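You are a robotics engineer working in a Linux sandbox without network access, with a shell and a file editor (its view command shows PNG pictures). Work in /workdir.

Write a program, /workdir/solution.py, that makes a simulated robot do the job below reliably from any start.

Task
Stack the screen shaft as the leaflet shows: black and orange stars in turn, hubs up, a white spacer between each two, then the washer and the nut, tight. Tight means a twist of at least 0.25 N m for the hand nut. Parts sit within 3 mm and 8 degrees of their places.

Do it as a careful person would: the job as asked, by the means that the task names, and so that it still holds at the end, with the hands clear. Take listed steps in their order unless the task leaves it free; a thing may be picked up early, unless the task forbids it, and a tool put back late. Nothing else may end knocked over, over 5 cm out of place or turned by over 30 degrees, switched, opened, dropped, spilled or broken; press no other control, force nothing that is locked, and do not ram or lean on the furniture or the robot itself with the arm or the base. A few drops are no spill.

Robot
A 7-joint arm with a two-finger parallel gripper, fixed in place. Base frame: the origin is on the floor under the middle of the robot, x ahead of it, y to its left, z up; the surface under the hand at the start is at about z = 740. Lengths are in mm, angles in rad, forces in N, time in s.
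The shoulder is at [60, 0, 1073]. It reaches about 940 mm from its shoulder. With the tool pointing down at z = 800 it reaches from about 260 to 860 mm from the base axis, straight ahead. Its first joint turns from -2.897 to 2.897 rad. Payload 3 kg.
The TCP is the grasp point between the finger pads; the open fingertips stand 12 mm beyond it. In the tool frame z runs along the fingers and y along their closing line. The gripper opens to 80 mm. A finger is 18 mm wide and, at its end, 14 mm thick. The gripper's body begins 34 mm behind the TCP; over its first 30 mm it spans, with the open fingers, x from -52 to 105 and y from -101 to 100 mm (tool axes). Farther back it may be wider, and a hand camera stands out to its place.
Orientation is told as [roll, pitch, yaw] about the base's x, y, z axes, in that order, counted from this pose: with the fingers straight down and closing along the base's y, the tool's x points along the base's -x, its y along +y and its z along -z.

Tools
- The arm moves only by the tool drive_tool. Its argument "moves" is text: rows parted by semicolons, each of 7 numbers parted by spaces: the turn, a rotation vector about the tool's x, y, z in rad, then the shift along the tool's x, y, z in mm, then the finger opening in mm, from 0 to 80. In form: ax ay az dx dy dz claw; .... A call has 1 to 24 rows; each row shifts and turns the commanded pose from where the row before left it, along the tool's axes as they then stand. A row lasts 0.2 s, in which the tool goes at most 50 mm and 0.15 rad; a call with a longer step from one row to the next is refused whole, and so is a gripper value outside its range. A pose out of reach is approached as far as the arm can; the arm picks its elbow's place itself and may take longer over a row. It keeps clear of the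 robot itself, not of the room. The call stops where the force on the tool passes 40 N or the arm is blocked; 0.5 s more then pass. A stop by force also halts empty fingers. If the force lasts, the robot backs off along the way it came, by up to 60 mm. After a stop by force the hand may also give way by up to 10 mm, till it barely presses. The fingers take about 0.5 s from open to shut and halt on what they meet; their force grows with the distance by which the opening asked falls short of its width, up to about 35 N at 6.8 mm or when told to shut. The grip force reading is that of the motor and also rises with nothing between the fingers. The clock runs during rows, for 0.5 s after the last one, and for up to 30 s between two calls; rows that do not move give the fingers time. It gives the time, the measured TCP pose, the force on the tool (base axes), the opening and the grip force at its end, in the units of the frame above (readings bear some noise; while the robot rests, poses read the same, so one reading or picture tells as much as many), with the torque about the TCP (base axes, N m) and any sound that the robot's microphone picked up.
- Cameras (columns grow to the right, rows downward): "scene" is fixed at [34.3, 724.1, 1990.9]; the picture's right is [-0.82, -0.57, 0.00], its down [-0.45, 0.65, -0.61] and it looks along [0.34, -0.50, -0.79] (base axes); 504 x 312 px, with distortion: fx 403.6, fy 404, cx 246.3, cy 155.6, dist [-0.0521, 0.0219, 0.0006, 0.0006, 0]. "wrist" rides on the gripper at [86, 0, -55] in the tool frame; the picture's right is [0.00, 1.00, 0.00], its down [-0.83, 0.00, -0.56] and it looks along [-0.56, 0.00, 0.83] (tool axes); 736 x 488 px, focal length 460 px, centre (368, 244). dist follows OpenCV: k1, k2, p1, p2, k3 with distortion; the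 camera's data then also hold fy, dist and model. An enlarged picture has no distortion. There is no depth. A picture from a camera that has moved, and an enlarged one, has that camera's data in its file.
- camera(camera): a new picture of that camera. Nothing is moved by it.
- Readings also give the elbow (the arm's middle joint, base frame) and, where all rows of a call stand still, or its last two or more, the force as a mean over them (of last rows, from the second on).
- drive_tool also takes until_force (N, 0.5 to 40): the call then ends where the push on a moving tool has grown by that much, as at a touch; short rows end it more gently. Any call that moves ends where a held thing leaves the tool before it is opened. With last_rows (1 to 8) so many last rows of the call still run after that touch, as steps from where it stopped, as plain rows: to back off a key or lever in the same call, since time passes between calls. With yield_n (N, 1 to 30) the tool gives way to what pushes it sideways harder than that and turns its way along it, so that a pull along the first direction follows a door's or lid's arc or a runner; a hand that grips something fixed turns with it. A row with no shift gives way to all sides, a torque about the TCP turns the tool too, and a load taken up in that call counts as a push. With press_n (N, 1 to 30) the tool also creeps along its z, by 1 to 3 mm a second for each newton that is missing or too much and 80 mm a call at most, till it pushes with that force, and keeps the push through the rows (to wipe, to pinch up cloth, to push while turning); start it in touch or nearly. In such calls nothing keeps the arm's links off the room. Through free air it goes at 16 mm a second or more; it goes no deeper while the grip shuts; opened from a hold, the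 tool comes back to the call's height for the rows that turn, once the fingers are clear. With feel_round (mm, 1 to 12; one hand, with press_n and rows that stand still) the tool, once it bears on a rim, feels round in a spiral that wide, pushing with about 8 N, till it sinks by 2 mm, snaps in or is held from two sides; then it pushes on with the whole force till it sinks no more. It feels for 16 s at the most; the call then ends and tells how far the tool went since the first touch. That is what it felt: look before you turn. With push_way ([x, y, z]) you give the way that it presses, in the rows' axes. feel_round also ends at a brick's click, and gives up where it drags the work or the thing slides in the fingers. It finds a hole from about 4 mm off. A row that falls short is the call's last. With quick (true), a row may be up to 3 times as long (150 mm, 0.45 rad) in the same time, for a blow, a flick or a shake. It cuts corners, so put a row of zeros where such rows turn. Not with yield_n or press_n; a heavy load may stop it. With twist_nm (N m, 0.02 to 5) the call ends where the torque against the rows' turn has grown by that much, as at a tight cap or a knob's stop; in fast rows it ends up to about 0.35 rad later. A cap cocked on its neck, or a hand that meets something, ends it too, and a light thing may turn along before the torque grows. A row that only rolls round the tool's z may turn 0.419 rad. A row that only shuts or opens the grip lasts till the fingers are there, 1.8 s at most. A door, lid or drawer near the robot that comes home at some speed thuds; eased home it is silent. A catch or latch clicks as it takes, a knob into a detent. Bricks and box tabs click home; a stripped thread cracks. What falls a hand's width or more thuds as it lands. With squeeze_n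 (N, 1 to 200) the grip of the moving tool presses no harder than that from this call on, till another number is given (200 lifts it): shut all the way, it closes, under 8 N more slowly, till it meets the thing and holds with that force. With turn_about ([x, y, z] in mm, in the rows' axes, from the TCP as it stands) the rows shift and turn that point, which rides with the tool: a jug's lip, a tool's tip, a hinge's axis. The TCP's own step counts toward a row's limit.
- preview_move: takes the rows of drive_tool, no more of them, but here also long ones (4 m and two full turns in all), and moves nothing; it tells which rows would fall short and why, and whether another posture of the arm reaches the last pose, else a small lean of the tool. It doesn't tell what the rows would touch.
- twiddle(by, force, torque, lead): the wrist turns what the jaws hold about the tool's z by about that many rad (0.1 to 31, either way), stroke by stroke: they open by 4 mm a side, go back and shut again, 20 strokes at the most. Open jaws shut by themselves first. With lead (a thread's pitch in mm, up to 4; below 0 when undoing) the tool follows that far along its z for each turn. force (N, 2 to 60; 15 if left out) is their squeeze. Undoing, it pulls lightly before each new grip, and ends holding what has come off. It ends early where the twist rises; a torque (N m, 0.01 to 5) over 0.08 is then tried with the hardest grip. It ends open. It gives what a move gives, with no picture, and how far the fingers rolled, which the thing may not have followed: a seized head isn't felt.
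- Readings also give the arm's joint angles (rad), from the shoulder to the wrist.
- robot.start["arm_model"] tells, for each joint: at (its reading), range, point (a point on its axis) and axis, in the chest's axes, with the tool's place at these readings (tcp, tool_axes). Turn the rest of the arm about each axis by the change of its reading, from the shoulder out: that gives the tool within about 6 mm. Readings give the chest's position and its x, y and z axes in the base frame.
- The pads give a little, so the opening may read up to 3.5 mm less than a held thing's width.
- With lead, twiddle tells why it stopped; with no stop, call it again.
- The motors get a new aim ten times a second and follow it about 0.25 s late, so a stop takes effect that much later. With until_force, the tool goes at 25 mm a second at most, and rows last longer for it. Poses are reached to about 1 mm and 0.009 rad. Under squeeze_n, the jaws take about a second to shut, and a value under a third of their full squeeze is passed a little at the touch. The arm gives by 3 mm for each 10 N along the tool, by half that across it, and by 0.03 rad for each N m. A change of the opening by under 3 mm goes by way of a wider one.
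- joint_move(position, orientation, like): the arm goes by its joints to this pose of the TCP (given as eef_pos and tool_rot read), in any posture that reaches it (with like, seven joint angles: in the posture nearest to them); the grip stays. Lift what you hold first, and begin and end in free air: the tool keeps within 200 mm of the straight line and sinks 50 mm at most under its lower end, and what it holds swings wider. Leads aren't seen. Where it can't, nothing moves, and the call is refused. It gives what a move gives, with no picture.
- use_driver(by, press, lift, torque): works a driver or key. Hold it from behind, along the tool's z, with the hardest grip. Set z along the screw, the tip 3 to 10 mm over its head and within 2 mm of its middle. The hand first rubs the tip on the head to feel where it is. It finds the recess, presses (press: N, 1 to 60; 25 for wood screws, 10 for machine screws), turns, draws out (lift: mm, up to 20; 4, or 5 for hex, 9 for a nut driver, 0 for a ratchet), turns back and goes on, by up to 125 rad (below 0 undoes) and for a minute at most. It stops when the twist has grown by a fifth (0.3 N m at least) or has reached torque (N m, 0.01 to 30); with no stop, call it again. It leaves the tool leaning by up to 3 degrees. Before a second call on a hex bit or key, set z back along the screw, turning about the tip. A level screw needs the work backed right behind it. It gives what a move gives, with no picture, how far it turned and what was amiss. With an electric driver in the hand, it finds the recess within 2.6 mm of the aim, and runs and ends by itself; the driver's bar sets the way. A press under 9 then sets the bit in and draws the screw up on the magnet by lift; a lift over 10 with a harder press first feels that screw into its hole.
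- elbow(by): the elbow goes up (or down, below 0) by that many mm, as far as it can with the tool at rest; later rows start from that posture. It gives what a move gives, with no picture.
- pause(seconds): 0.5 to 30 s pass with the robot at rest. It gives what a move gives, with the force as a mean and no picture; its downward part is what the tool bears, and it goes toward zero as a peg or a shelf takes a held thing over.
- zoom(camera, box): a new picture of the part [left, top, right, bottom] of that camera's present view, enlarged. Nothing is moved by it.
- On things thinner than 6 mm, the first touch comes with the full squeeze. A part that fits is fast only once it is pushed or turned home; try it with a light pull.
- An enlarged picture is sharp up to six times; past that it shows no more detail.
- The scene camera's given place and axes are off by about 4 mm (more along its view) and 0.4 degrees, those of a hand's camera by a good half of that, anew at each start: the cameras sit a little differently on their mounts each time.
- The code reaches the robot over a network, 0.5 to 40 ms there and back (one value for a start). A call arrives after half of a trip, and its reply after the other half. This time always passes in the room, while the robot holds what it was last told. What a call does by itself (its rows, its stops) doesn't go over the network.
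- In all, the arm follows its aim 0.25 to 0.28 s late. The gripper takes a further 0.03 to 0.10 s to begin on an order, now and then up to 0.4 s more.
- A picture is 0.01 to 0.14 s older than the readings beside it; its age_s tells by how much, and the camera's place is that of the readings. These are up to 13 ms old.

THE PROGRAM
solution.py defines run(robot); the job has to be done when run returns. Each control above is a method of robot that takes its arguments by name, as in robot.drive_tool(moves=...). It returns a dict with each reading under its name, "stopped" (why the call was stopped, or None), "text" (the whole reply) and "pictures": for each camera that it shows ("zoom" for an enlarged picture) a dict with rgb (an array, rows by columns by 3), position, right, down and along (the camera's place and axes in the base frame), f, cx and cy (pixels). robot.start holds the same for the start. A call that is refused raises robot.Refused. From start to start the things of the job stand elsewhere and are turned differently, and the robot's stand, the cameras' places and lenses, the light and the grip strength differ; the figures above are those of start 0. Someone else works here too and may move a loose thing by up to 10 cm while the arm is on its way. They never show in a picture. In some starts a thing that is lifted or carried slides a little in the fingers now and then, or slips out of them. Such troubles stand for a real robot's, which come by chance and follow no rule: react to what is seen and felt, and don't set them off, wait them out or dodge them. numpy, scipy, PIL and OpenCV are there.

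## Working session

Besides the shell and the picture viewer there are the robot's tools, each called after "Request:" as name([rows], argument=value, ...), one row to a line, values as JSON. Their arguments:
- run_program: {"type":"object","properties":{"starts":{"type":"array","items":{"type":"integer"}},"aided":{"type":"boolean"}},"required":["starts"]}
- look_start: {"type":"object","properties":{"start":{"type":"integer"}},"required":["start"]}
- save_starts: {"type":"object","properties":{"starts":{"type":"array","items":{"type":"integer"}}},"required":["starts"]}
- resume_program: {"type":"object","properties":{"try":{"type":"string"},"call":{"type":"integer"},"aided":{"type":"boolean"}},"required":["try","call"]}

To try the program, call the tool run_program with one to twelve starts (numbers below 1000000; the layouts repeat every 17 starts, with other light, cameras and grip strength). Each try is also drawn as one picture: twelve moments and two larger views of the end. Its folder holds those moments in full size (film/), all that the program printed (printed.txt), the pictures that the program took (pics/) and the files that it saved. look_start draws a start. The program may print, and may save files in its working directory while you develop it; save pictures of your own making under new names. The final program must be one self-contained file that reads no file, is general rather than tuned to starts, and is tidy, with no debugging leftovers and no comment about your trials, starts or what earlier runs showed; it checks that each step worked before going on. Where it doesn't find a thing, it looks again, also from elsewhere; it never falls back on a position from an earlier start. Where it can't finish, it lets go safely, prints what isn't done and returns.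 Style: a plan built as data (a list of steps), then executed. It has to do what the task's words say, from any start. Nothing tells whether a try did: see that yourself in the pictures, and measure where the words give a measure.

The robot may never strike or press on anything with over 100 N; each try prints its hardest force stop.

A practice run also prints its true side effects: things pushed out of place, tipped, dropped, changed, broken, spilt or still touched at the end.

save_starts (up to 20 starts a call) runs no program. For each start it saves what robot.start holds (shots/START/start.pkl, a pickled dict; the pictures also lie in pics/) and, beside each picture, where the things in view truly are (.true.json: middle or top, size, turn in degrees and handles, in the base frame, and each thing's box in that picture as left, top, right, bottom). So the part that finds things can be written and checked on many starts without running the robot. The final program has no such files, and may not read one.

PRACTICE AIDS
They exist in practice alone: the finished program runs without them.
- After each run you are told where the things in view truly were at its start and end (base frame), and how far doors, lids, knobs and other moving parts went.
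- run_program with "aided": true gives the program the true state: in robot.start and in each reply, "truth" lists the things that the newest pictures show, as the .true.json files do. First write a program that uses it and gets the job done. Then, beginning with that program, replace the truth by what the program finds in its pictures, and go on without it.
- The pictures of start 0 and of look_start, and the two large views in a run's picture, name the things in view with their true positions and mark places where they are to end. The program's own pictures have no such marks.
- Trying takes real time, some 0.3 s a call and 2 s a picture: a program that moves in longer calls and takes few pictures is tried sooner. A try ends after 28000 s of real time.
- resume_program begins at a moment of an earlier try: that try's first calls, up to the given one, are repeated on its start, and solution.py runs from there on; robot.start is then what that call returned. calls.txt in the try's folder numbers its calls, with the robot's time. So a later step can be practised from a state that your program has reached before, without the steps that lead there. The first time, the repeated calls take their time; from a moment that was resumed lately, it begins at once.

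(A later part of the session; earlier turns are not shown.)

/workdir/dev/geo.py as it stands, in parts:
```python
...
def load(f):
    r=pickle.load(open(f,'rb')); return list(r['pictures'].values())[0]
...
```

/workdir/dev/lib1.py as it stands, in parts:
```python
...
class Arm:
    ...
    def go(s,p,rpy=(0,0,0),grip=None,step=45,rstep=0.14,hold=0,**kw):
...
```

View /workdir/dev/v1.png

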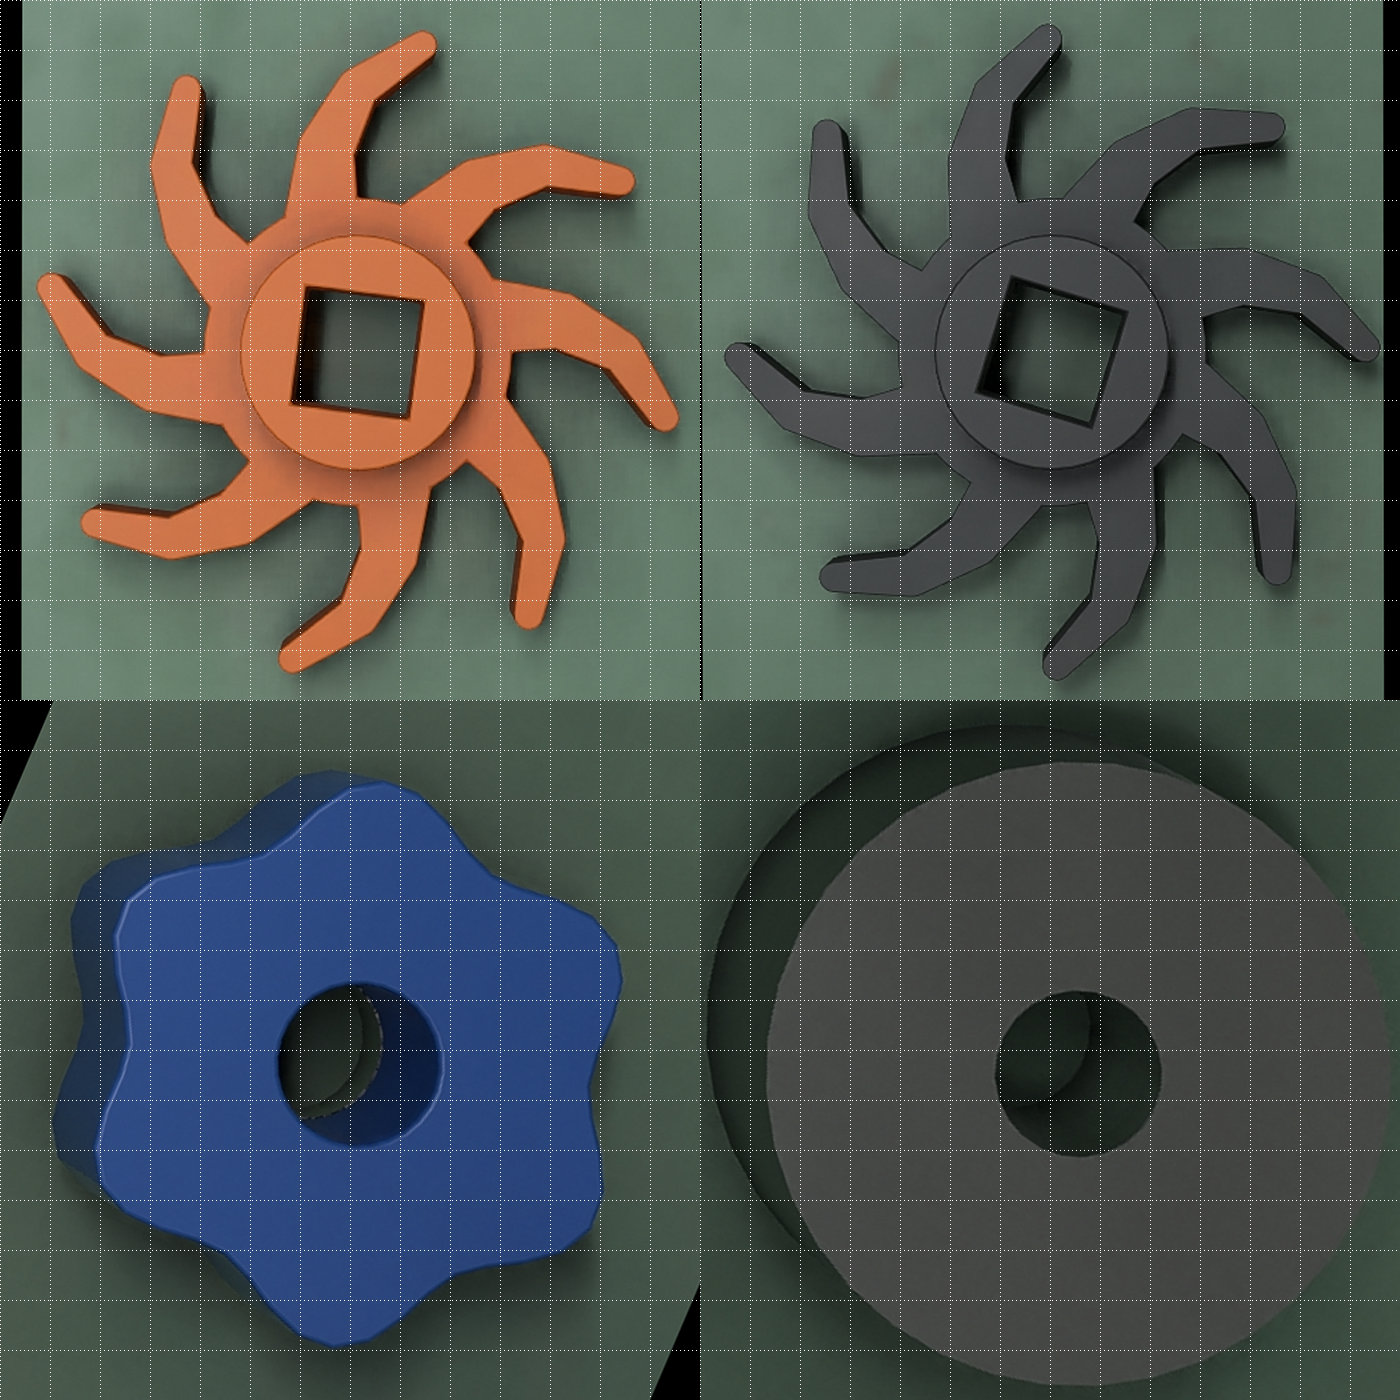

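```bash
cd /workdir; mkdir -p src; cat > src/kin.py <<'E'
# ---------------------------------------------------------------- the arm's shape

def row_of_balls(a, b, radius, gap=22.0):
    """Balls (x, y, z, r) that cover a rounded rod from a to b."""
    a, b = np.array(a, float), np.array(b, float)
    count = int(np.linalg.norm(b - a) / gap) + 2
    return np.c_[np.linspace(a, b, count), np.full(count, radius)]


def hand_balls():
    """The gripper's body and the hand camera, in the tool frame."""
    rods = [((x, -86, z), (x, 86, z), 19) for x in (-14, 14) for z in (-51, -78, -105)]
    rods += [((-36, -30, -52), (-36, 30, -52), 18), ((30, 0, -85), (90, 0, -75), 14),
             ((92, -6, -64), (92, 6, -64), 28), ((0, 0, -115), (0, 0, -150), 50),
             ((-50, 0, -118), (-62, 0, -118), 24)]
    return np.vstack([row_of_balls(*rod) for rod in rods])


class Chain:
    """Kinematics of the arm for many postures at once, and balls that cover its links."""

    def __init__(self, start):
        model = start["arm_model"]
        chest, axes = np.array(start["chest position"]), np.array(start["chest axes"]).T
        self.at = np.array(model["at"])
        self.low, self.high = np.array(model["range"]).T
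        self.points = np.array(model["point"]) @ axes.T + chest
        self.axes = unit(np.array(model["axis"]) @ axes.T)
        self.tool = frame(axes @ np.array(model["tool_axes"]).T, axes @ model["tcp"] + chest)
        self.shoulder = self.points[1]
        self.balls = self._cover_links()

    def _cover_links(self):
        elbow, wrist, head = self.points[3], self.points[5], self.points[6]
        bend, fore, side, down = self.axes[3:]
        hand = hand_balls()
        hand[:, :3] = apply(self.tool, hand[:, :3])
        rods = {
            2: [(self.shoulder, elbow, 75)],
            3: [(elbow - 60 * bend, elbow + 60 * bend, 66), (elbow, wrist - 290 * fore, 66)],
            4: [(wrist - 290 * fore, wrist - 200 * fore, 60), (wrist - 200 * fore, wrist, 52),
                (wrist - 200 * fore + 25 * side, wrist + 78 * side, 52),
                (wrist, wrist + 78 * side, 54)],
            5: [(wrist, head - 107 * down, 54), (head - 145 * down, head - 60 * down, 49)],
        }
        balls = {k: np.vstack([row_of_balls(*rod, gap=30) for rod in v]) for k, v in rods.items()}
        balls[6] = hand
        return balls

    def links(self, q):
        """How each link has moved from the model's posture: postures x 7 x 4 x 4."""
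        out = np.zeros((len(q), 7, 4, 4))
        moved = np.eye(4)
        for j in range(7):
            turn = rotation(np.outer(q[:, j] - self.at[j], self.axes[j]))
            moved = out[:, j] = moved @ frame(turn, self.points[j] - turn @ self.points[j])
        return out

    def follow(self, q, goal, steps=4):
        """Joints that reach the goal poses with the least motion, and whether they do."""
        for _ in range(steps):
            links = self.links(q)
            tool = links[:, 6] @ self.tool
            axes = np.einsum("njab,jb->nja", links[..., :3, :3], self.axes)
            points = np.einsum("njab,jb->nja", links[..., :3, :3], self.points) + links[..., :3, 3]
            jac = np.concatenate([np.cross(axes, tool[:, None, :3, 3] - points) / 1000, axes], 2)
            normal = np.einsum("nja,njb->nab", jac, jac) + 2e-5 * np.eye(6)
            step = (jac @ np.linalg.solve(normal, pose_error(tool, goal)[..., None]))[..., 0]
            step /= np.maximum(1, np.abs(step).max(1, keepdims=True) / 0.35)
            q = q + step
        error = pose_error(self.links(q)[:, 6] @ self.tool, goal)
        return q, (np.abs(error[:, :3]).max(1) < 0.001) & (np.abs(error[:, 3:]).max(1) < 0.01)

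    def slack(self, q):
        """The distance of each posture from the nearest joint stop."""
        return np.minimum(q - self.low, self.high - q).min(1)

    def cover(self, q):
        """Centres (postures x balls x 3) and radii of the balls."""
        links = self.links(q)
        centres = [apply(links[:, k], b[:, :3]) for k, b in self.balls.items()]
        return np.concatenate(centres, 1), np.concatenate([b[:, 3] for b in self.balls.values()])
E
cat > src/base.py <<'E'
# ---------------------------------------------------------------- poses

DOWN = np.diag([-1.0, 1.0, -1.0])  # the tool's axes at roll = pitch = yaw = 0
UP = np.array([0.0, 0.0, 1.0])


def unit(v):
    return v / np.linalg.norm(v, axis=-1, keepdims=True)


def wrap(angle, period=2 * np.pi):
    return (angle + period / 2) % period - period / 2


def rotation(vector):
    return Rotation.from_rotvec(vector).as_matrix()


def frame(turn, place):
    """4 x 4 poses from rotations and places."""
    turn, place = np.asarray(turn, float), np.asarray(place, float)
    out = np.zeros(np.broadcast_shapes(turn.shape[:-2], place.shape[:-1]) + (4, 4))
    out[..., :3, :3], out[..., :3, 3], out[..., 3, 3] = turn, place, 1
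    return out


def upright(x, y, z, yaw=0.0):
    x, y, z, yaw = np.broadcast_arrays(x, y, z, yaw)
    return frame(rotation(yaw[..., None] * UP), np.stack([x, y, z], -1))


def tool_pose(place, yaw=0.0, lean=0.0):
    """The tool pointing down, leaning about its closing line (above 0: camera side up)."""
    angles = np.stack(np.broadcast_arrays(lean, yaw), -1)
    return frame(Rotation.from_euler("yz", angles).as_matrix() @ DOWN, place)


def shifted(pose, by):
    out = pose.copy()
    out[..., :3, 3] += by
    return out


def apply(pose, points):
    return points @ np.swapaxes(pose[..., :3, :3], -1, -2) + pose[..., None, :3, 3]


def yaw_of(pose):
    """The heading of a pose's y axis, counted from the base's y."""
    return np.arctan2(-pose[..., 0, 1], pose[..., 1, 1])


def pose_error(pose, goal):
    """The shift (m) and the turn (rad) from poses to goals, in base axes."""
    turn = goal[..., :3, :3] @ np.swapaxes(pose[..., :3, :3], -1, -2)
    shift = (goal[..., :3, 3] - pose[..., :3, 3]) / 1000
    return np.concatenate([shift, Rotation.from_matrix(turn).as_rotvec()], -1)


def between(a, b, share):
    """The pose that share of the way from a to b."""
    error = pose_error(a, b) * share
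    return frame(rotation(error[..., 3:]) @ a[..., :3, :3], a[..., :3, 3] + 1000 * error[..., :3])
E
cat > dev/ov.py <<'E'
import numpy as np,cv2,pickle
from scipy.spatial.transform import Rotation
exec(open('src/base.py').read()); exec(open('src/kin.py').read())
s=pickle.load(open('shots/0/start.pkl','rb')); ch=Chain(s)
print({k:len(v) for k,v in ch.balls.items()})
ims=[]
for i in range(4):
    r=pickle.load(open('runs/006_start0/arm%d.pkl'%i,'rb')); 
    if i==0: print(r.keys())
    p=r['pictures']['zoom']; q=np.array([r['joint angles']])
    print((ch.links(q)[:,6]@ch.tool)[0,:3,3],r['eef_pos'])
    c,rad=ch.cover(q); d=c[0]-p['position']; z=d@p['along']
    im=cv2.resize(p['rgb'][:,:,::-1],None,fx=1.5,fy=1.5); m=np.zeros(im.shape[:2],'u1')
    for dd,zz,rr in zip(d,z,rad):
        cv2.circle(m,(int(1.5*(p['cx']+p['f']*dd@p['right']/zz)),int(1.5*(p['cy']+p['f']*dd@p['down']/zz))),int(1.5*p['f']*rr/zz),1,-1)
    im[cv2.morphologyEx(m,cv2.MORPH_GRADIENT,np.ones((2,2)))>0]=(0,0,255); ims.append(im)
cv2.imwrite('dev/v1.png',np.vstack([np.hstack(ims[i:i+2]) for i in (0,2)]))
# the blocked posture
for P in ([666.5,-207.8,789.6],[665.8,-204.1,821.5]):
  for q1 in (0,-0.3,-0.6):
    q,ok=ch.follow(np.array([[q1,0.6,-0.3-q1,1.9,0,0.7,0.5]]),tool_pose(P,-0.77)[None],20)
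    c,rad=ch.cover(q); h=np.hypot(c[0,:,0]-590.5,c[0,:,1]+50); dz=np.maximum(0,c[0,:,2]-984)
    print(q.round(2),ok,(np.hypot(np.maximum(h-6,0),dz)-rad).min())
E
python3 dev/ov.py
```

```text
{2: 12, 3: 12, 4: 25, 5: 8, 6: 69}
dict_keys(['stopped', 'text', '2.50 times; it has an f, cx and cy of its own', 'truth', 'pictures'])Traceback (most recent call last):
  File "/workdir/dev/ov.py", line 10, in <module>
    p=r['pictures']['zoom']; q=np.array([r['joint angles']])
                                         ~^^^^^^^^^^^^^^^^
KeyError: 'joint angles'
```

View /workdir/dev/v1.png

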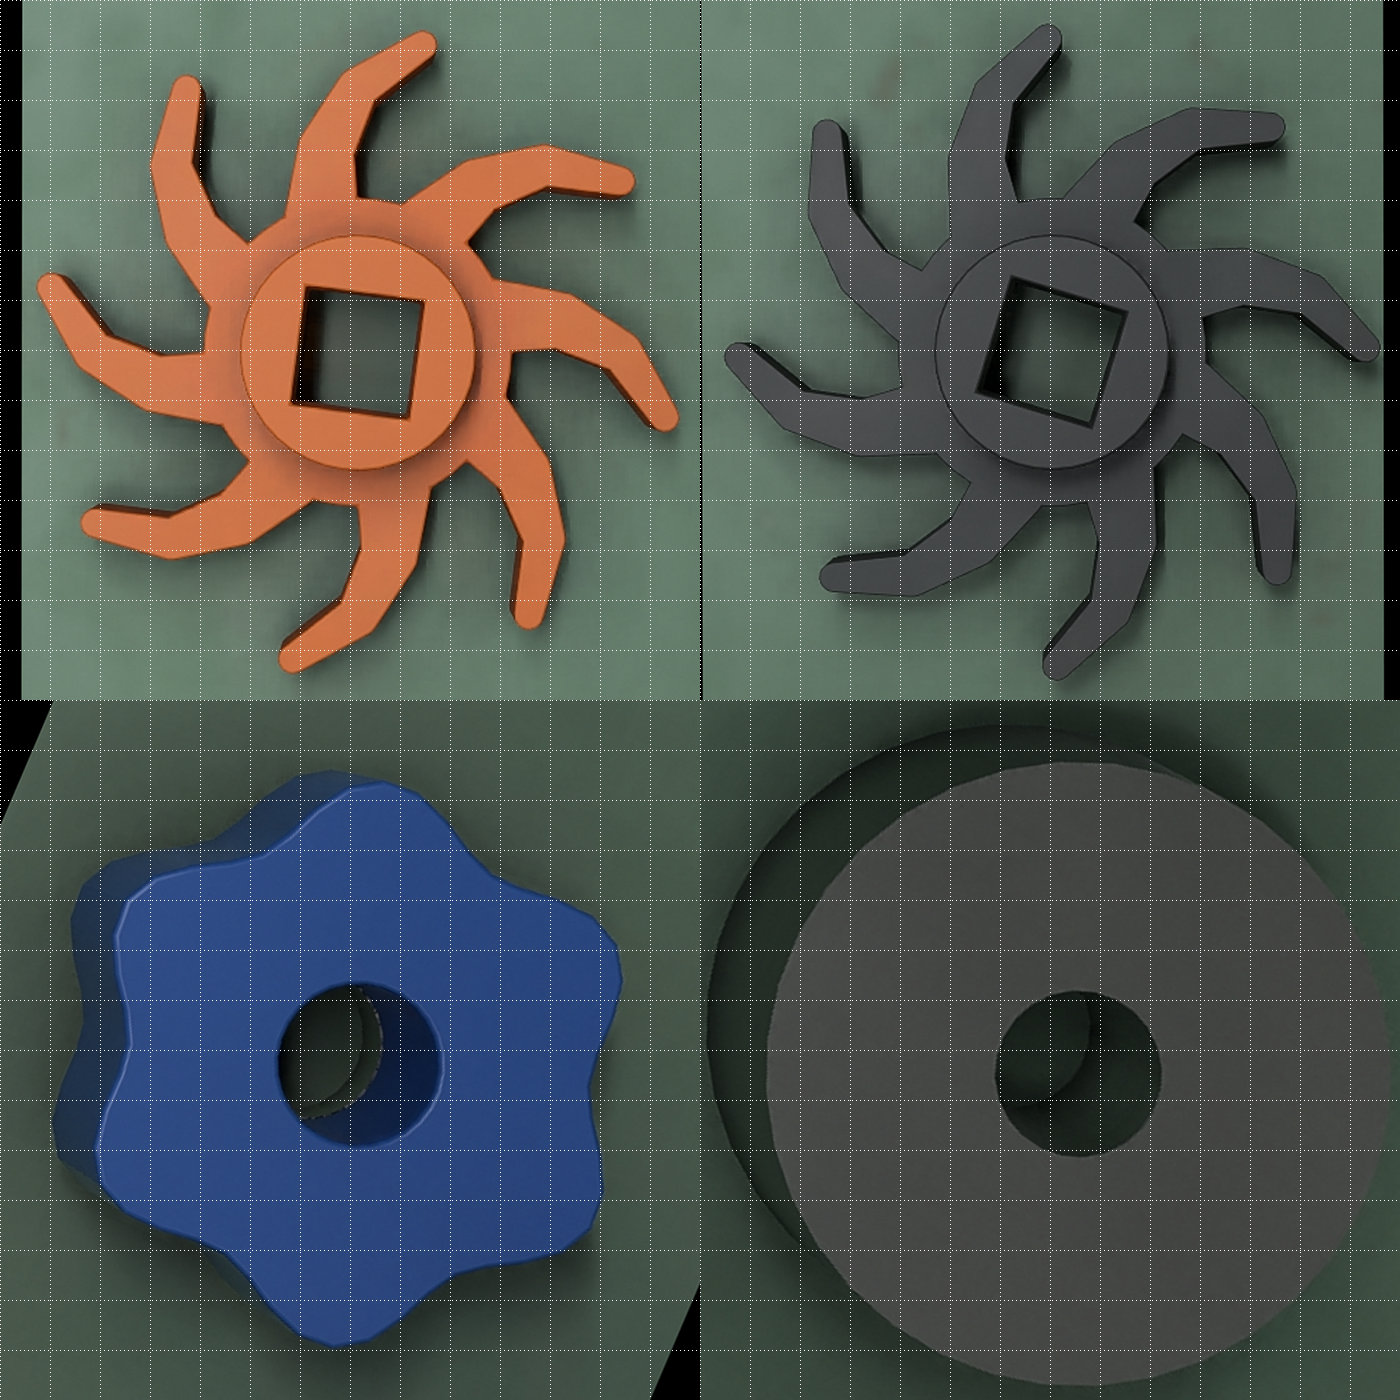

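```bash
cd /workdir; python3 - <<'E'
s=open('dev/ov.py').read()
s=s.replace("    p=r['pictures']['zoom']; q=np.array([r['joint angles']])\n    print((ch.links(q)[:,6]@ch.tool)[0,:3,3],r['eef_pos'])\n",
"    p=r['pictures']['zoom']\n    for y in np.linspace(([0]+Y)[i],Y[i],12): q,_=ch.follow(q,tool_pose([500,250,850],y)[None],2)\n    print(q.round(3))\n")
s=s.replace("ims=[]","ims=[]; Y=[0,-1,1,2.2]; q=np.array([[0.136, 0.291, 0.356, 2.377, -0.209, 0.501, 0.665]]); print((ch.links(q)[:,6]@ch.tool)[0].round(3))")
s+="""
for y in np.linspace(0,1,24): q,_=ch.follow(q,tool_pose([500,250,850+200*y],2.2*(1-y))[None],2)
print(q.round(3),'robot: [-0.213, -0.136, 0.714, 2.246, 0.103, 0.998, 0.442]')
q=np.array([[-1.005, -0.681, 1.349, 2.199, 0.712, 1.216, -0.007]])
for y in np.linspace(0,1,6): q,_=ch.follow(q,tool_pose([500,250,1050-200*y])[None],2)
print(q.round(3),'robot: [-1.388, -0.742, 1.941, 2.302, 1.021, 0.831, -0.166]')
"""
open('dev/ov.py','w').write(s)
E
python3 dev/ov.py; python3 -c "
import pickle; r=pickle.load(open('/workdir/runs/006_start0/lfa.pkl','rb')); print({k:v for k,v in r.items() if k not in('truth','pictures')})"
```

```text
{2: 12, 3: 12, 4: 25, 5: 8, 6: 69}
[[-1.00000e+00  3.00000e-03 -1.00000e-03  5.00056e+02]
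 [ 3.00000e-03  1.00000e+00 -0.00000e+00  2.48186e+02]
 [ 1.00000e-03 -0.00000e+00 -1.00000e+00  8.48155e+02]
 [ 0.00000e+00  0.00000e+00  0.00000e+00  1.00000e+00]]
dict_keys(['stopped', 'text', '2.50 times; it has an f, cx and cy of its own', 'truth', 'pictures'])
[[ 0.137  0.288  0.359  2.375 -0.208  0.505  0.664]]
[[ 0.306  0.274  0.199  2.378 -0.113  0.498  1.597]]
[[-0.036  0.314  0.522  2.37  -0.315  0.519 -0.26 ]]
[[-0.255  0.37   0.729  2.358 -0.476  0.553 -1.347]]
[[-0.17  0.7  -0.17  1.84  0.18  0.62  0.32]] [ True] -0.4697658646955105
[[-0.33  0.69  0.    1.84 -0.    0.61  0.44]] [ True] -0.1302505690379121
[[-0.5   0.7   0.17  1.84 -0.19  0.62  0.56]] [ True] 4.871145081100266
[[-0.15  0.63 -0.18  1.86  0.17  0.67  0.33]] [ True] 11.665146750065162
[[-0.33  0.62  0.    1.86 -0.    0.66  0.45]] [ True] 12.011846268173315
[[-0.5   0.63  0.19  1.86 -0.18  0.67  0.56]] [ True] 15.698314296074429
[[-0.521 -0.189  1.005  2.239  0.188  1.013  0.375]] robot: [-0.213, -0.136, 0.714, 2.246, 0.103, 0.998, 0.442]
[[-1.399 -0.734  1.956  2.299  1.013  0.821 -0.159]] robot: [-1.388, -0.742, 1.941, 2.302, 1.021, 0.831, -0.166]
{'stopped': None, 'text': 'taken', 'taken': ''}
```

View /workdir/dev/v1.png

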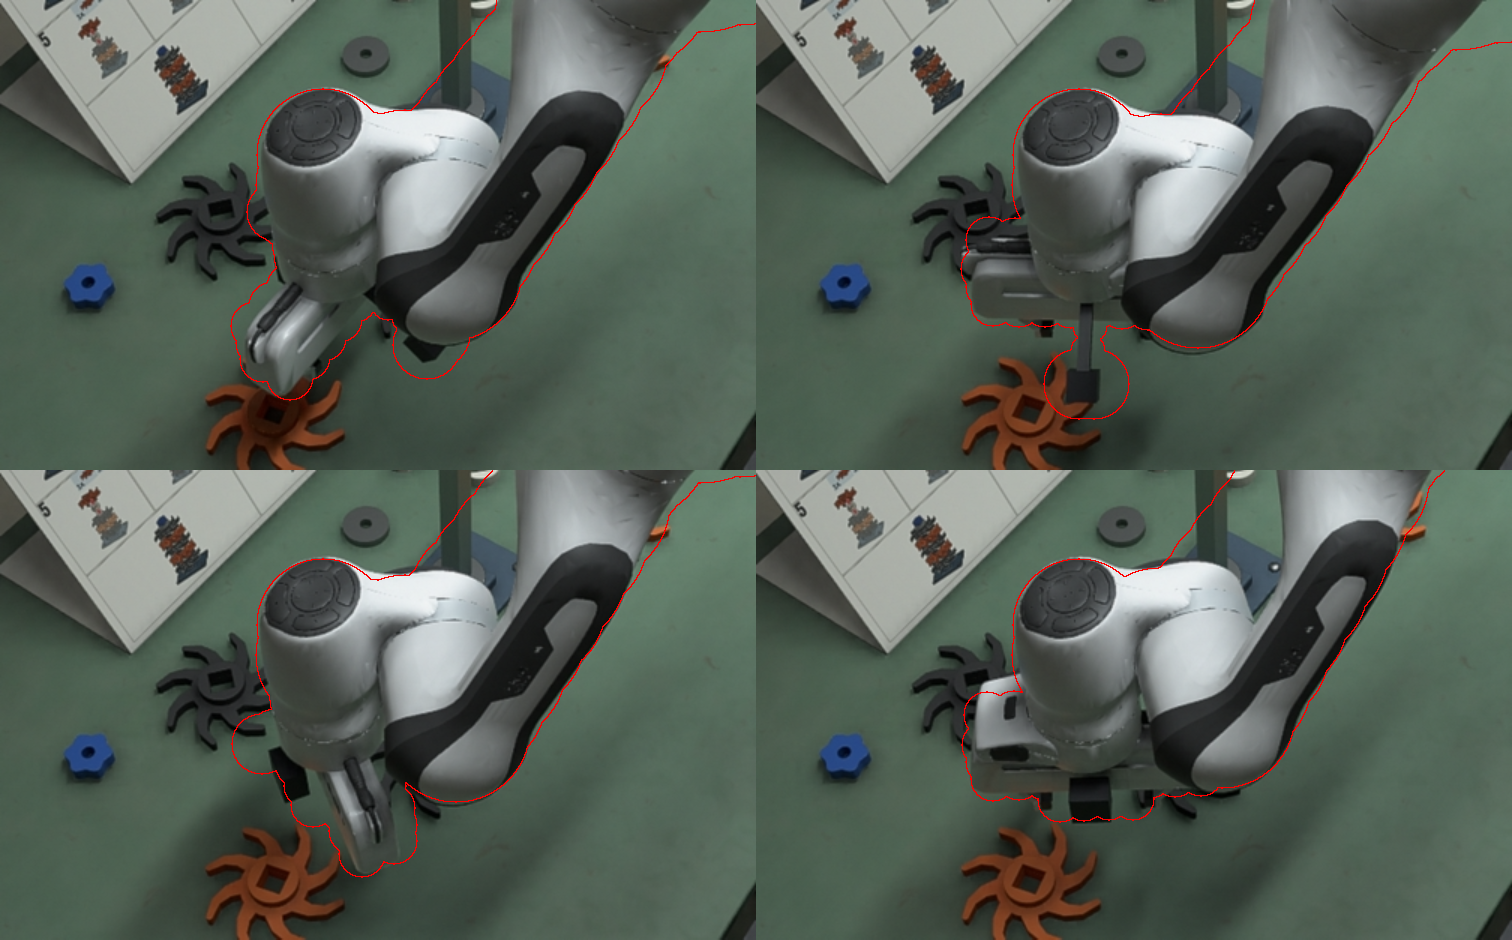

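```bash
cd /workdir; cat dev/lib1.py > solution.py; cat >> solution.py <<'E'
def run(robot):
    a=Arm(robot); a.rep=lambda t:None
    log=[]
    def snap():
        r=robot.camera(camera='wrist'); log.append(dict(pic=r['pictures']['wrist'],last={k:v for k,v in a.last.items() if k!='truth'}))
    for az in (-0.62,0,0.62):
        a.go([60+415*np.cos(az),415*np.sin(az),1270],(0,0.2,az),hold=2); snap()
    for yaw in (1.57,0,-1.57,-3.0):
        if yaw==-3.0:
            a.go([630-40*np.cos(yaw),-40*np.sin(yaw),1070],(0,0,yaw),hold=2)
        else: a.go([630-40*np.cos(yaw),-40*np.sin(yaw),1070],(0,0.0,yaw),hold=2)
        snap(); print(a.last['eef_pos'],a.last['tool_rot'],a.last['joint angles'])
    pickle.dump(dict(start=robot.start,log=log),open('survey.pkl','wb'))
E
```

```text
(no output)
```

Request:
run_program(starts=[0,1,2,3,4,5,6,7,8], aided=true)

```text
start 0: the program ran to its end; ended at 21 s after 14 calls; force stops 0; side effects: none; picture: runs/007_start0/film.png
truly, at the start (base frame, mm): screen star middle [501.0, 127.0, 752.0], turned -73.0 degrees; star spacer middle [750.0, -174.0, 748.0], turned -60.0 degrees; screen star middle [514.0, -230.0, 752.0], turned -83.0 degrees; star spacer middle [667.0, -204.0, 748.0], turned -134.0 degrees; screen star middle [494.0, -434.0, 752.0], turned -90.0 degrees; star spacer middle [658.0, -349.0, 748.0], turned -57.0 degrees; screen star middle [533.0, 317.0, 752.0], turned -76.0 degrees; star spacer middle [787.0, -429.0, 748.0], turned -121.0 degrees; screen star middle [710.0, 180.0, 752.0], turned -40.0 degrees; end washer middle [721.0, -68.0, 745.0], turned -63.0 degrees; hand nut middle [763.0, 312.0, 750.0], turned -85.0 degrees
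truly, at the end (base frame, mm): screen star middle [501.0, 127.0, 752.0], turned -73.0 degrees; star spacer middle [750.0, -174.0, 748.0], turned -60.0 degrees; screen star middle [514.0, -230.0, 752.0], turned -83.0 degrees; star spacer middle [667.0, -204.0, 748.0], turned -134.0 degrees; screen star middle [494.0, -434.0, 752.0], turned -90.0 degrees; star spacer middle [658.0, -349.0, 748.0], turned -57.0 degrees; screen star middle [533.0, 317.0, 752.0], turned -76.0 degrees; star spacer middle [787.0, -429.0, 748.0], turned -121.0 degrees; screen star middle [710.0, 180.0, 752.0], turned -40.0 degrees; end washer middle [721.0, -68.0, 745.0], turned -63.0 degrees; hand nut middle [763.0, 312.0, 750.0], turned -85.0 degrees; leaflet middle [912.0, -12.0, 873.0], turned -90.0 degrees
[628.7, -41.0, 1069.8] [-0.002, -0.002, 1.566] [0.014, 0.068, -0.089, 1.988, 0.009, 1.084, -1.644]
[590.1, 0.4, 1070.1] [0.0, 0.0, -0.003] [0.056, -0.051, -0.052, 2.131, -0.003, 1.059, 0.007]
[629.9, 40.2, 1069.2] [0.0, -0.004, -1.571] [0.093, 0.073, -0.021, 1.981, -0.002, 1.087, 1.642]
[663.1, 9.2, 1070.2] [0.005, -0.003, -2.803] [0.956, 1.723, -2.142, 1.745, 1.632, 2.154, 2.077]

start 1: the program ran to its end; ended at 22 s after 14 calls; force stops 0; side effects: none; picture: runs/007_start1/film.png
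truly, at the start (base frame, mm): screen star middle [420.0, 165.0, 752.0], turned -85.0 degrees; star spacer middle [729.0, -102.0, 748.0], turned -57.0 degrees; screen star middle [540.0, -190.0, 752.0], turned -55.0 degrees; star spacer middle [679.0, -221.0, 748.0], turned -101.0 degrees; screen star middle [469.0, -373.0, 752.0], turned -102.0 degrees; star spacer middle [699.0, -300.0, 748.0], turned -161.0 degrees; screen star middle [478.0, 374.0, 752.0], turned -83.0 degrees; star spacer middle [623.0, -392.0, 748.0], turned -116.0 degrees; screen star middle [701.0, 249.0, 752.0], turned -11.0 degrees; end washer middle [735.0, 66.0, 745.0], turned -94.0 degrees; hand nut middle [798.0, 364.0, 750.0], turned -93.0 degrees
truly, at the end (base frame, mm): screen star middle [420.0, 165.0, 752.0], turned -85.0 degrees; star spacer middle [729.0, -102.0, 748.0], turned -57.0 degrees; screen star middle [540.0, -190.0, 752.0], turned -55.0 degrees; star spacer middle [679.0, -221.0, 748.0], turned -101.0 degrees; screen star middle [469.0, -373.0, 752.0], turned -102.0 degrees; star spacer middle [699.0, -300.0, 748.0], turned -161.0 degrees; screen star middle [478.0, 374.0, 752.0], turned -83.0 degrees; star spacer middle [623.0, -392.0, 748.0], turned -116.0 degrees; screen star middle [701.0, 249.0, 752.0], turned -11.0 degrees; end washer middle [735.0, 66.0, 745.0], turned -94.0 degrees; hand nut middle [798.0, 364.0, 750.0], turned -93.0 degrees; leaflet middle [881.0, -91.0, 873.0], turned -92.0 degrees
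[627.2, -37.7, 1070.9] [0.0, 0.0, 1.571] [-0.152, 0.063, 0.087, 1.991, -0.007, 1.089, -1.632]
[590.0, 0.1, 1070.3] [0.002, -0.004, 0.002] [-0.106, -0.051, 0.105, 2.133, 0.009, 1.058, -0.009]
[630.6, 41.1, 1070.6] [0.002, -0.004, -1.571] [-0.054, 0.073, 0.131, 1.979, -0.016, 1.087, 1.653]
[662.6, 9.6, 1069.7] [-0.002, -0.002, -2.799] [0.979, 1.684, -2.107, 1.745, 1.595, 2.119, 2.072]

start 2: the program ran to its end; ended at 20 s after 14 calls; force stops 0; side effects: none; picture: runs/007_start2/film.png
truly, at the start (base frame, mm): screen star middle [458.0, 81.0, 752.0], turned -44.0 degrees; star spacer middle [593.0, -225.0, 748.0], turned -66.0 degrees; screen star middle [417.0, -258.0, 752.0], turned -132.0 degrees; star spacer middle [739.0, -230.0, 748.0], turned -144.0 degrees; screen star middle [466.0, -493.0, 752.0], turned 101.0 degrees; star spacer middle [580.0, -315.0, 748.0], turned -62.0 degrees; screen star middle [433.0, 281.0, 752.0], turned -52.0 degrees; star spacer middle [653.0, -529.0, 748.0], turned -112.0 degrees; screen star middle [693.0, 104.0, 752.0], turned -58.0 degrees; end washer middle [712.0, -56.0, 745.0], turned -101.0 degrees; hand nut middle [768.0, 266.0, 750.0], turned -117.0 degrees
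truly, at the end (base frame, mm): screen star middle [458.0, 81.0, 752.0], turned -44.0 degrees; star spacer middle [593.0, -225.0, 748.0], turned -66.0 degrees; screen star middle [417.0, -258.0, 752.0], turned -132.0 degrees; star spacer middle [739.0, -230.0, 748.0], turned -144.0 degrees; screen star middle [466.0, -493.0, 752.0], turned 101.0 degrees; star spacer middle [580.0, -315.0, 748.0], turned -62.0 degrees; screen star middle [433.0, 281.0, 752.0], turned -52.0 degrees; star spacer middle [653.0, -529.0, 748.0], turned -112.0 degrees; screen star middle [693.0, 104.0, 752.0], turned -58.0 degrees; end washer middle [712.0, -56.0, 745.0], turned -101.0 degrees; hand nut middle [768.0, 266.0, 750.0], turned -117.0 degrees; leaflet middle [919.0, -54.0, 873.0], turned -89.0 degrees
[628.4, -41.0, 1067.7] [0.002, 0.0, 1.571] [0.204, 0.073, -0.283, 1.99, 0.023, 1.082, -1.66]
[589.1, -0.0, 1070.6] [0.0, -0.002, 0.002] [0.236, -0.056, -0.232, 2.135, -0.014, 1.058, 0.009]
[630.4, 40.5, 1069.9] [0.0, -0.002, -1.574] [0.257, 0.075, -0.19, 1.979, 0.014, 1.089, 1.635]
[663.1, 9.6, 1069.3] [-0.002, 0.002, -2.796] [0.958, 1.723, -2.14, 1.749, 1.639, 2.154, 2.072]

start 3: the program ran to its end; ended at 20 s after 14 calls; force stops 0; side effects: none; picture: runs/007_start3/film.png
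truly, at the start (base frame, mm): screen star middle [484.0, 96.0, 752.0], turned -77.0 degrees; star spacer middle [768.0, -83.0, 748.0], turned -1.0 degrees; screen star middle [590.0, -240.0, 752.0], turned -55.0 degrees; star spacer middle [806.0, -198.0, 748.0], turned -125.0 degrees; screen star middle [519.0, -433.0, 752.0], turned -125.0 degrees; star spacer middle [781.0, -295.0, 748.0], turned -79.0 degrees; screen star middle [474.0, 326.0, 752.0], turned -93.0 degrees; star spacer middle [864.0, -342.0, 748.0], turned -115.0 degrees; screen star middle [753.0, 182.0, 752.0], turned -43.0 degrees; end washer middle [811.0, 32.0, 745.0], turned -58.0 degrees; hand nut middle [802.0, 360.0, 750.0], turned 13.0 degrees
truly, at the end (base frame, mm): screen star middle [484.0, 96.0, 752.0], turned -77.0 degrees; star spacer middle [768.0, -83.0, 748.0], turned -1.0 degrees; screen star middle [590.0, -240.0, 752.0], turned -55.0 degrees; star spacer middle [806.0, -198.0, 748.0], turned -125.0 degrees; screen star middle [519.0, -433.0, 752.0], turned -125.0 degrees; screen star middle [474.0, 326.0, 752.0], turned -93.0 degrees; star spacer middle [864.0, -342.0, 748.0], turned -115.0 degrees; screen star middle [753.0, 182.0, 752.0], turned -43.0 degrees; end washer middle [811.0, 32.0, 745.0], turned -58.0 degrees; hand nut middle [802.0, 360.0, 750.0], turned 13.0 degrees; leaflet middle [968.0, -59.0, 873.0], turned -89.0 degrees
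[628.8, -42.1, 1068.7] [0.002, 0.002, 1.565] [0.084, 0.072, -0.161, 1.986, 0.01, 1.086, -1.648]
[590.0, -0.2, 1070.6] [0.002, -0.003, 0.0] [0.122, -0.052, -0.12, 2.133, -0.005, 1.058, 0.003]
[630.6, 39.9, 1069.6] [-0.003, 0.002, -1.576] [0.152, 0.075, -0.086, 1.977, 0.01, 1.091, 1.639]
[663.8, 11.5, 1069.8] [-0.002, 0.002, -2.789] [1.052, 1.548, -1.997, 1.744, 1.47, 1.988, 2.072]

start 4: the program ran to its end; ended at 21 s after 14 calls; force stops 0; side effects: none; picture: runs/007_start4/film.png
truly, at the start (base frame, mm): screen star middle [528.0, 70.0, 752.0], turned 54.0 degrees; star spacer middle [835.0, -89.0, 748.0], turned 132.0 degrees; screen star middle [629.0, -190.0, 752.0], turned -107.0 degrees; star spacer middle [865.0, -189.0, 748.0], turned -116.0 degrees; screen star middle [662.0, -384.0, 752.0], turned 96.0 degrees; star spacer middle [800.0, -291.0, 748.0], turned -31.0 degrees; screen star middle [608.0, 382.0, 752.0], turned -76.0 degrees; star spacer middle [781.0, -413.0, 748.0], turned -58.0 degrees; screen star middle [810.0, 249.0, 752.0], turned -6.0 degrees; end washer middle [857.0, 11.0, 745.0], turned -2.0 degrees; hand nut middle [733.0, 417.0, 750.0], turned -104.0 degrees
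truly, at the end (base frame, mm): screen star middle [528.0, 70.0, 752.0], turned 54.0 degrees; star spacer middle [835.0, -89.0, 748.0], turned 132.0 degrees; screen star middle [629.0, -190.0, 752.0], turned -107.0 degrees; star spacer middle [865.0, -189.0, 748.0], turned -116.0 degrees; screen star middle [662.0, -384.0, 752.0], turned 96.0 degrees; star spacer middle [800.0, -291.0, 748.0], turned -31.0 degrees; screen star middle [608.0, 382.0, 752.0], turned -76.0 degrees; star spacer middle [781.0, -413.0, 748.0], turned -58.0 degrees; screen star middle [810.0, 249.0, 752.0], turned -6.0 degrees; end washer middle [857.0, 11.0, 745.0], turned -2.0 degrees; hand nut middle [733.0, 417.0, 750.0], turned -104.0 degrees; leaflet middle [1019.0, -18.0, 873.0], turned -91.0 degrees
[629.9, -39.8, 1069.4] [-0.004, 0.004, 1.571] [1.007, 0.155, -1.119, 1.983, 0.154, 1.091, -1.749]
[590.0, -0.3, 1069.6] [-0.005, 0.0, 0.002] [1.159, -0.117, -1.129, 2.131, -0.127, 1.065, 0.094]
[629.8, 40.0, 1069.7] [-0.003, -0.002, -1.571] [1.157, 0.166, -1.134, 1.977, 0.168, 1.103, 1.522]
[663.4, 11.1, 1070.1] [0.002, 0.003, -2.789] [1.059, 1.536, -1.99, 1.747, 1.459, 1.972, 2.072]

start 5: the program ran to its end; ended at 21 s after 14 calls; force stops 0; side effects: none; picture: runs/007_start5/film.png
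truly, at the start (base frame, mm): screen star middle [448.0, 202.0, 752.0], turned -100.0 degrees; star spacer middle [705.0, 21.0, 748.0], turned -63.0 degrees; screen star middle [444.0, -135.0, 752.0], turned -54.0 degrees; star spacer middle [614.0, -161.0, 748.0], turned -111.0 degrees; screen star middle [502.0, -333.0, 752.0], turned -121.0 degrees; star spacer middle [709.0, -242.0, 748.0], turned -47.0 degrees; screen star middle [535.0, 416.0, 752.0], turned -106.0 degrees; star spacer middle [807.0, -213.0, 748.0], turned -76.0 degrees; screen star middle [712.0, 295.0, 752.0], turned 79.0 degrees; end washer middle [680.0, 92.0, 745.0], turned -90.0 degrees; hand nut middle [746.0, 448.0, 750.0], turned -104.0 degrees
truly, at the end (base frame, mm): screen star middle [448.0, 202.0, 752.0], turned -100.0 degrees; star spacer middle [705.0, 21.0, 748.0], turned -63.0 degrees; screen star middle [444.0, -135.0, 752.0], turned -54.0 degrees; star spacer middle [614.0, -161.0, 748.0], turned -111.0 degrees; screen star middle [502.0, -333.0, 752.0], turned -121.0 degrees; star spacer middle [709.0, -242.0, 748.0], turned -47.0 degrees; screen star middle [535.0, 416.0, 752.0], turned -106.0 degrees; star spacer middle [807.0, -213.0, 748.0], turned -76.0 degrees; screen star middle [712.0, 295.0, 752.0], turned 79.0 degrees; end washer middle [680.0, 92.0, 745.0], turned -90.0 degrees; hand nut middle [746.0, 448.0, 750.0], turned -104.0 degrees; leaflet middle [919.0, 50.0, 873.0], turned -90.0 degrees
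[629.0, -37.9, 1068.9] [0.003, -0.002, 1.571] [0.098, 0.072, -0.168, 1.984, 0.016, 1.089, -1.648]
[589.1, -1.7, 1069.9] [0.003, 0.002, 0.002] [0.127, -0.052, -0.131, 2.133, -0.005, 1.061, -0.002]
[628.9, 41.2, 1071.1] [-0.003, -0.001, -1.571] [0.161, 0.07, -0.091, 1.981, 0.007, 1.094, 1.639]
[663.2, 9.8, 1070.6] [0.0, 0.0, -2.798] [0.953, 1.724, -2.145, 1.744, 1.641, 2.161, 2.075]

start 6: the program ran to its end; ended at 20 s after 14 calls; force stops 0; side effects: none; picture: runs/007_start6/film.png
truly, at the start (base frame, mm): screen star middle [450.0, 10.0, 752.0], turned 89.0 degrees; star spacer middle [608.0, -296.0, 748.0], turned -95.0 degrees; screen star middle [461.0, -265.0, 752.0], turned -38.0 degrees; star spacer middle [740.0, -231.0, 748.0], turned -158.0 degrees; screen star middle [450.0, -480.0, 752.0], turned 45.0 degrees; star spacer middle [687.0, -302.0, 748.0], turned -14.0 degrees; screen star middle [499.0, 245.0, 752.0], turned -69.0 degrees; star spacer middle [802.0, -367.0, 748.0], turned -116.0 degrees; screen star middle [701.0, 122.0, 752.0], turned -51.0 degrees; end washer middle [726.0, -72.0, 745.0], turned -36.0 degrees; hand nut middle [703.0, 289.0, 750.0], turned -113.0 degrees
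truly, at the end (base frame, mm): screen star middle [450.0, 10.0, 752.0], turned 89.0 degrees; star spacer middle [608.0, -296.0, 748.0], turned -95.0 degrees; screen star middle [461.0, -265.0, 752.0], turned -38.0 degrees; star spacer middle [740.0, -231.0, 748.0], turned -158.0 degrees; screen star middle [450.0, -480.0, 752.0], turned 45.0 degrees; star spacer middle [687.0, -302.0, 748.0], turned -14.0 degrees; screen star middle [499.0, 245.0, 752.0], turned -69.0 degrees; star spacer middle [802.0, -367.0, 748.0], turned -116.0 degrees; screen star middle [701.0, 122.0, 752.0], turned -51.0 degrees; end washer middle [726.0, -72.0, 745.0], turned -36.0 degrees; hand nut middle [703.0, 289.0, 750.0], turned -113.0 degrees; leaflet middle [919.0, -58.0, 873.0], turned -91.0 degrees
[628.8, -41.1, 1067.9] [0.002, 0.0, 1.569] [0.08, 0.072, -0.155, 1.988, 0.012, 1.086, -1.649]
[589.4, -0.0, 1069.4] [0.0, 0.0, -0.002] [0.119, -0.051, -0.117, 2.135, -0.007, 1.058, 0.007]
[631.0, 40.3, 1070.2] [-0.002, 0.0, -1.574] [0.15, 0.077, -0.082, 1.976, 0.007, 1.091, 1.639]
[663.6, 11.3, 1069.2] [-0.002, 0.002, -2.792] [1.058, 1.539, -1.988, 1.747, 1.461, 1.976, 2.075]

start 7: the program ran to its end; ended at 21 s after 14 calls; force stops 0; side effects: none; picture: runs/007_start7/film.png
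truly, at the start (base frame, mm): screen star middle [532.0, 41.0, 752.0], turned 131.0 degrees; star spacer middle [721.0, -241.0, 748.0], turned -78.0 degrees; screen star middle [567.0, -283.0, 752.0], turned -57.0 degrees; star spacer middle [711.0, -323.0, 748.0], turned -135.0 degrees; screen star middle [525.0, -460.0, 752.0], turned 95.0 degrees; star spacer middle [671.0, -450.0, 748.0], turned -12.0 degrees; screen star middle [616.0, 301.0, 752.0], turned -76.0 degrees; star spacer middle [744.0, -485.0, 748.0], turned -122.0 degrees; screen star middle [847.0, 124.0, 752.0], turned -29.0 degrees; end washer middle [759.0, -108.0, 745.0], turned -114.0 degrees; hand nut middle [703.0, 164.0, 750.0], turned 167.0 degrees
truly, at the end (base frame, mm): screen star middle [532.0, 41.0, 752.0], turned 131.0 degrees; star spacer middle [721.0, -241.0, 748.0], turned -78.0 degrees; screen star middle [567.0, -283.0, 752.0], turned -57.0 degrees; star spacer middle [711.0, -323.0, 748.0], turned -135.0 degrees; screen star middle [525.0, -460.0, 752.0], turned 95.0 degrees; star spacer middle [671.0, -450.0, 748.0], turned -12.0 degrees; screen star middle [616.0, 301.0, 752.0], turned -76.0 degrees; star spacer middle [744.0, -485.0, 748.0], turned -122.0 degrees; screen star middle [847.0, 124.0, 752.0], turned -29.0 degrees; end washer middle [759.0, -108.0, 745.0], turned -114.0 degrees; hand nut middle [703.0, 164.0, 750.0], turned 167.0 degrees; leaflet middle [932.0, -198.0, 873.0], turned -98.0 degrees
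[629.4, -42.5, 1069.9] [0.0, 0.005, 1.567] [-0.169, 0.072, 0.098, 1.984, -0.014, 1.086, -1.632]
[589.0, 0.9, 1071.3] [0.0, -0.002, 0.0] [-0.119, -0.054, 0.119, 2.133, 0.007, 1.061, -0.003]
[630.1, 40.6, 1069.5] [-0.002, 0.0, -1.574] [-0.066, 0.075, 0.141, 1.981, -0.012, 1.089, 1.655]
[661.8, 8.9, 1069.6] [0.005, 0.002, -2.799] [0.962, 1.726, -2.142, 1.754, 1.635, 2.152, 2.072]

start 8: the program ran to its end; ended at 20 s after 14 calls; force stops 0; side effects: none; picture: runs/007_start8/film.png
truly, at the start (base frame, mm): screen star middle [519.0, 130.0, 752.0], turned -105.0 degrees; star spacer middle [686.0, -198.0, 748.0], turned -100.0 degrees; screen star middle [539.0, -218.0, 752.0], turned -86.0 degrees; star spacer middle [758.0, -272.0, 748.0], turned -119.0 degrees; screen star middle [540.0, -425.0, 752.0], turned -137.0 degrees; star spacer middle [663.0, -284.0, 748.0], turned -61.0 degrees; screen star middle [575.0, 328.0, 752.0], turned -105.0 degrees; star spacer middle [756.0, -474.0, 748.0], turned -84.0 degrees; screen star middle [755.0, 160.0, 752.0], turned -178.0 degrees; end washer middle [767.0, 15.0, 745.0], turned -110.0 degrees; hand nut middle [803.0, 314.0, 750.0], turned -69.0 degrees
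truly, at the end (base frame, mm): screen star middle [519.0, 130.0, 752.0], turned -105.0 degrees; star spacer middle [686.0, -198.0, 748.0], turned -100.0 degrees; screen star middle [539.0, -218.0, 752.0], turned -86.0 degrees; star spacer middle [758.0, -272.0, 748.0], turned -119.0 degrees; screen star middle [540.0, -425.0, 752.0], turned -137.0 degrees; star spacer middle [663.0, -284.0, 748.0], turned -61.0 degrees; screen star middle [575.0, 328.0, 752.0], turned -105.0 degrees; star spacer middle [756.0, -474.0, 748.0], turned -84.0 degrees; screen star middle [755.0, 160.0, 752.0], turned -178.0 degrees; end washer middle [767.0, 15.0, 745.0], turned -110.0 degrees; hand nut middle [803.0, 314.0, 750.0], turned -69.0 degrees; leaflet middle [943.0, -5.0, 873.0], turned -91.0 degrees
[629.5, -41.8, 1072.0] [0.002, -0.002, 1.569] [0.279, 0.075, -0.361, 1.977, 0.031, 1.096, -1.663]
[590.0, 0.1, 1069.6] [0.005, 0.002, -0.004] [0.309, -0.051, -0.305, 2.131, -0.012, 1.061, 0.014]
[630.2, 40.4, 1070.0] [-0.003, 0.0, -1.572] [0.325, 0.077, -0.26, 1.977, 0.023, 1.093, 1.628]
[662.6, 10.5, 1070.2] [0.002, -0.002, -2.794] [0.956, 1.724, -2.145, 1.747, 1.637, 2.157, 2.07]
```

```bash
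cd /workdir
python3 - <<'E'
import pickle,cv2,numpy as np
ims=[]
for s,ks in ((4,(0,1,2)),(7,(1,3,5))):
    d=pickle.load(open(f'/workdir/runs/007_start{s}/survey.pkl','rb'))
    ims.append(np.vstack([d['log'][k]['pic']['rgb'][:,:,::-1] for k in ks]))
cv2.imwrite('/workdir/dev/v1.png',np.hstack(ims))
import json
np.set_printoptions(precision=2,suppress=True,linewidth=200)
for s in range(9):
    d=pickle.load(open(f'/workdir/runs/007_start{s}/survey.pkl','rb'))
    out={}
    for t in d['start']['truth']:
        c=np.array(t['centre']); 
        if 'leaf' in t['name']: continue
        k=t['name'].split()[-1]+str(int(t['size'][0]))
        r={'star125':26,'star131':26,'spacer44':19,'washer50':16,'nut46':13}[k]
        z={'star125':752,'star131':752,'spacer44':756,'washer50':750,'nut46':760}[k]
        for kk,rr in ((k,r),('table',75 if 'star' in k else 40)):
          a=np.linspace(0,6.28,24); P=np.c_[c[0]+rr*np.cos(a),c[1]+rr*np.sin(a),np.full(24,z)]
          for l in d['log'][:3]:
            p=l['pic']; D=P-p['position']; u=(p['cx']+p['f']*(D@p['right'])/(D@p['along'])).astype(int); v=(p['cy']+p['f']*(D@p['down'])/(D@p['along'])).astype(int)
            if u.min()>0 and u.max()<736 and v.min()>0 and v.max()<370: out.setdefault(kk,[]).append(np.median(p['rgb'][v,u],0))
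    print(s,{k:np.median(v,0).astype(int).tolist() for k,v in sorted(out.items())})
E
```

```text
0 {'nut46': [33, 62, 118], 'spacer44': [175, 176, 166], 'star125': [49, 51, 51], 'star131': [142, 74, 41], 'table': [74, 93, 79], 'washer50': [72, 75, 74]}
1 {'nut46': [50, 73, 123], 'spacer44': [193, 181, 164], 'star125': [60, 57, 56], 'star131': [164, 79, 42], 'table': [84, 97, 78], 'washer50': [93, 89, 84]}
2 {'nut46': [53, 79, 129], 'spacer44': [191, 190, 168], 'star125': [59, 59, 56], 'star131': [176, 92, 53], 'table': [93, 112, 88], 'washer50': [81, 81, 75]}
3 {'nut46': [35, 71, 135], 'spacer44': [212, 222, 212], 'star125': [61, 66, 67], 'star131': [172, 95, 55], 'table': [93, 123, 104], 'washer50': [88, 95, 93]}
4 {'nut46': [43, 78, 137], 'spacer44': [220, 217, 196], 'star125': [62, 63, 59], 'star131': [174, 88, 44], 'table': [100, 123, 97], 'washer50': [98, 98, 88]}
5 {'nut46': [46, 69, 115], 'spacer44': [162, 155, 141], 'star125': [50, 48, 47], 'star131': [150, 73, 38], 'table': [75, 88, 71], 'washer50': [72, 70, 65]}
6 {'nut46': [33, 61, 109], 'spacer44': [200, 197, 173], 'star125': [57, 57, 54], 'star131': [165, 83, 43], 'table': [85, 102, 80], 'washer50': [75, 75, 68]}
7 {'nut46': [47, 78, 138], 'spacer44': [208, 208, 193], 'star125': [53, 55, 54], 'star131': [154, 79, 42], 'table': [88, 109, 90], 'washer50': [91, 93, 88]}
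8 {'nut46': [36, 67, 117], 'spacer44': [190, 189, 165], 'star125': [51, 52, 48], 'star131': [151, 80, 43], 'table': [82, 103, 80], 'washer50': [82, 83, 75]}
```

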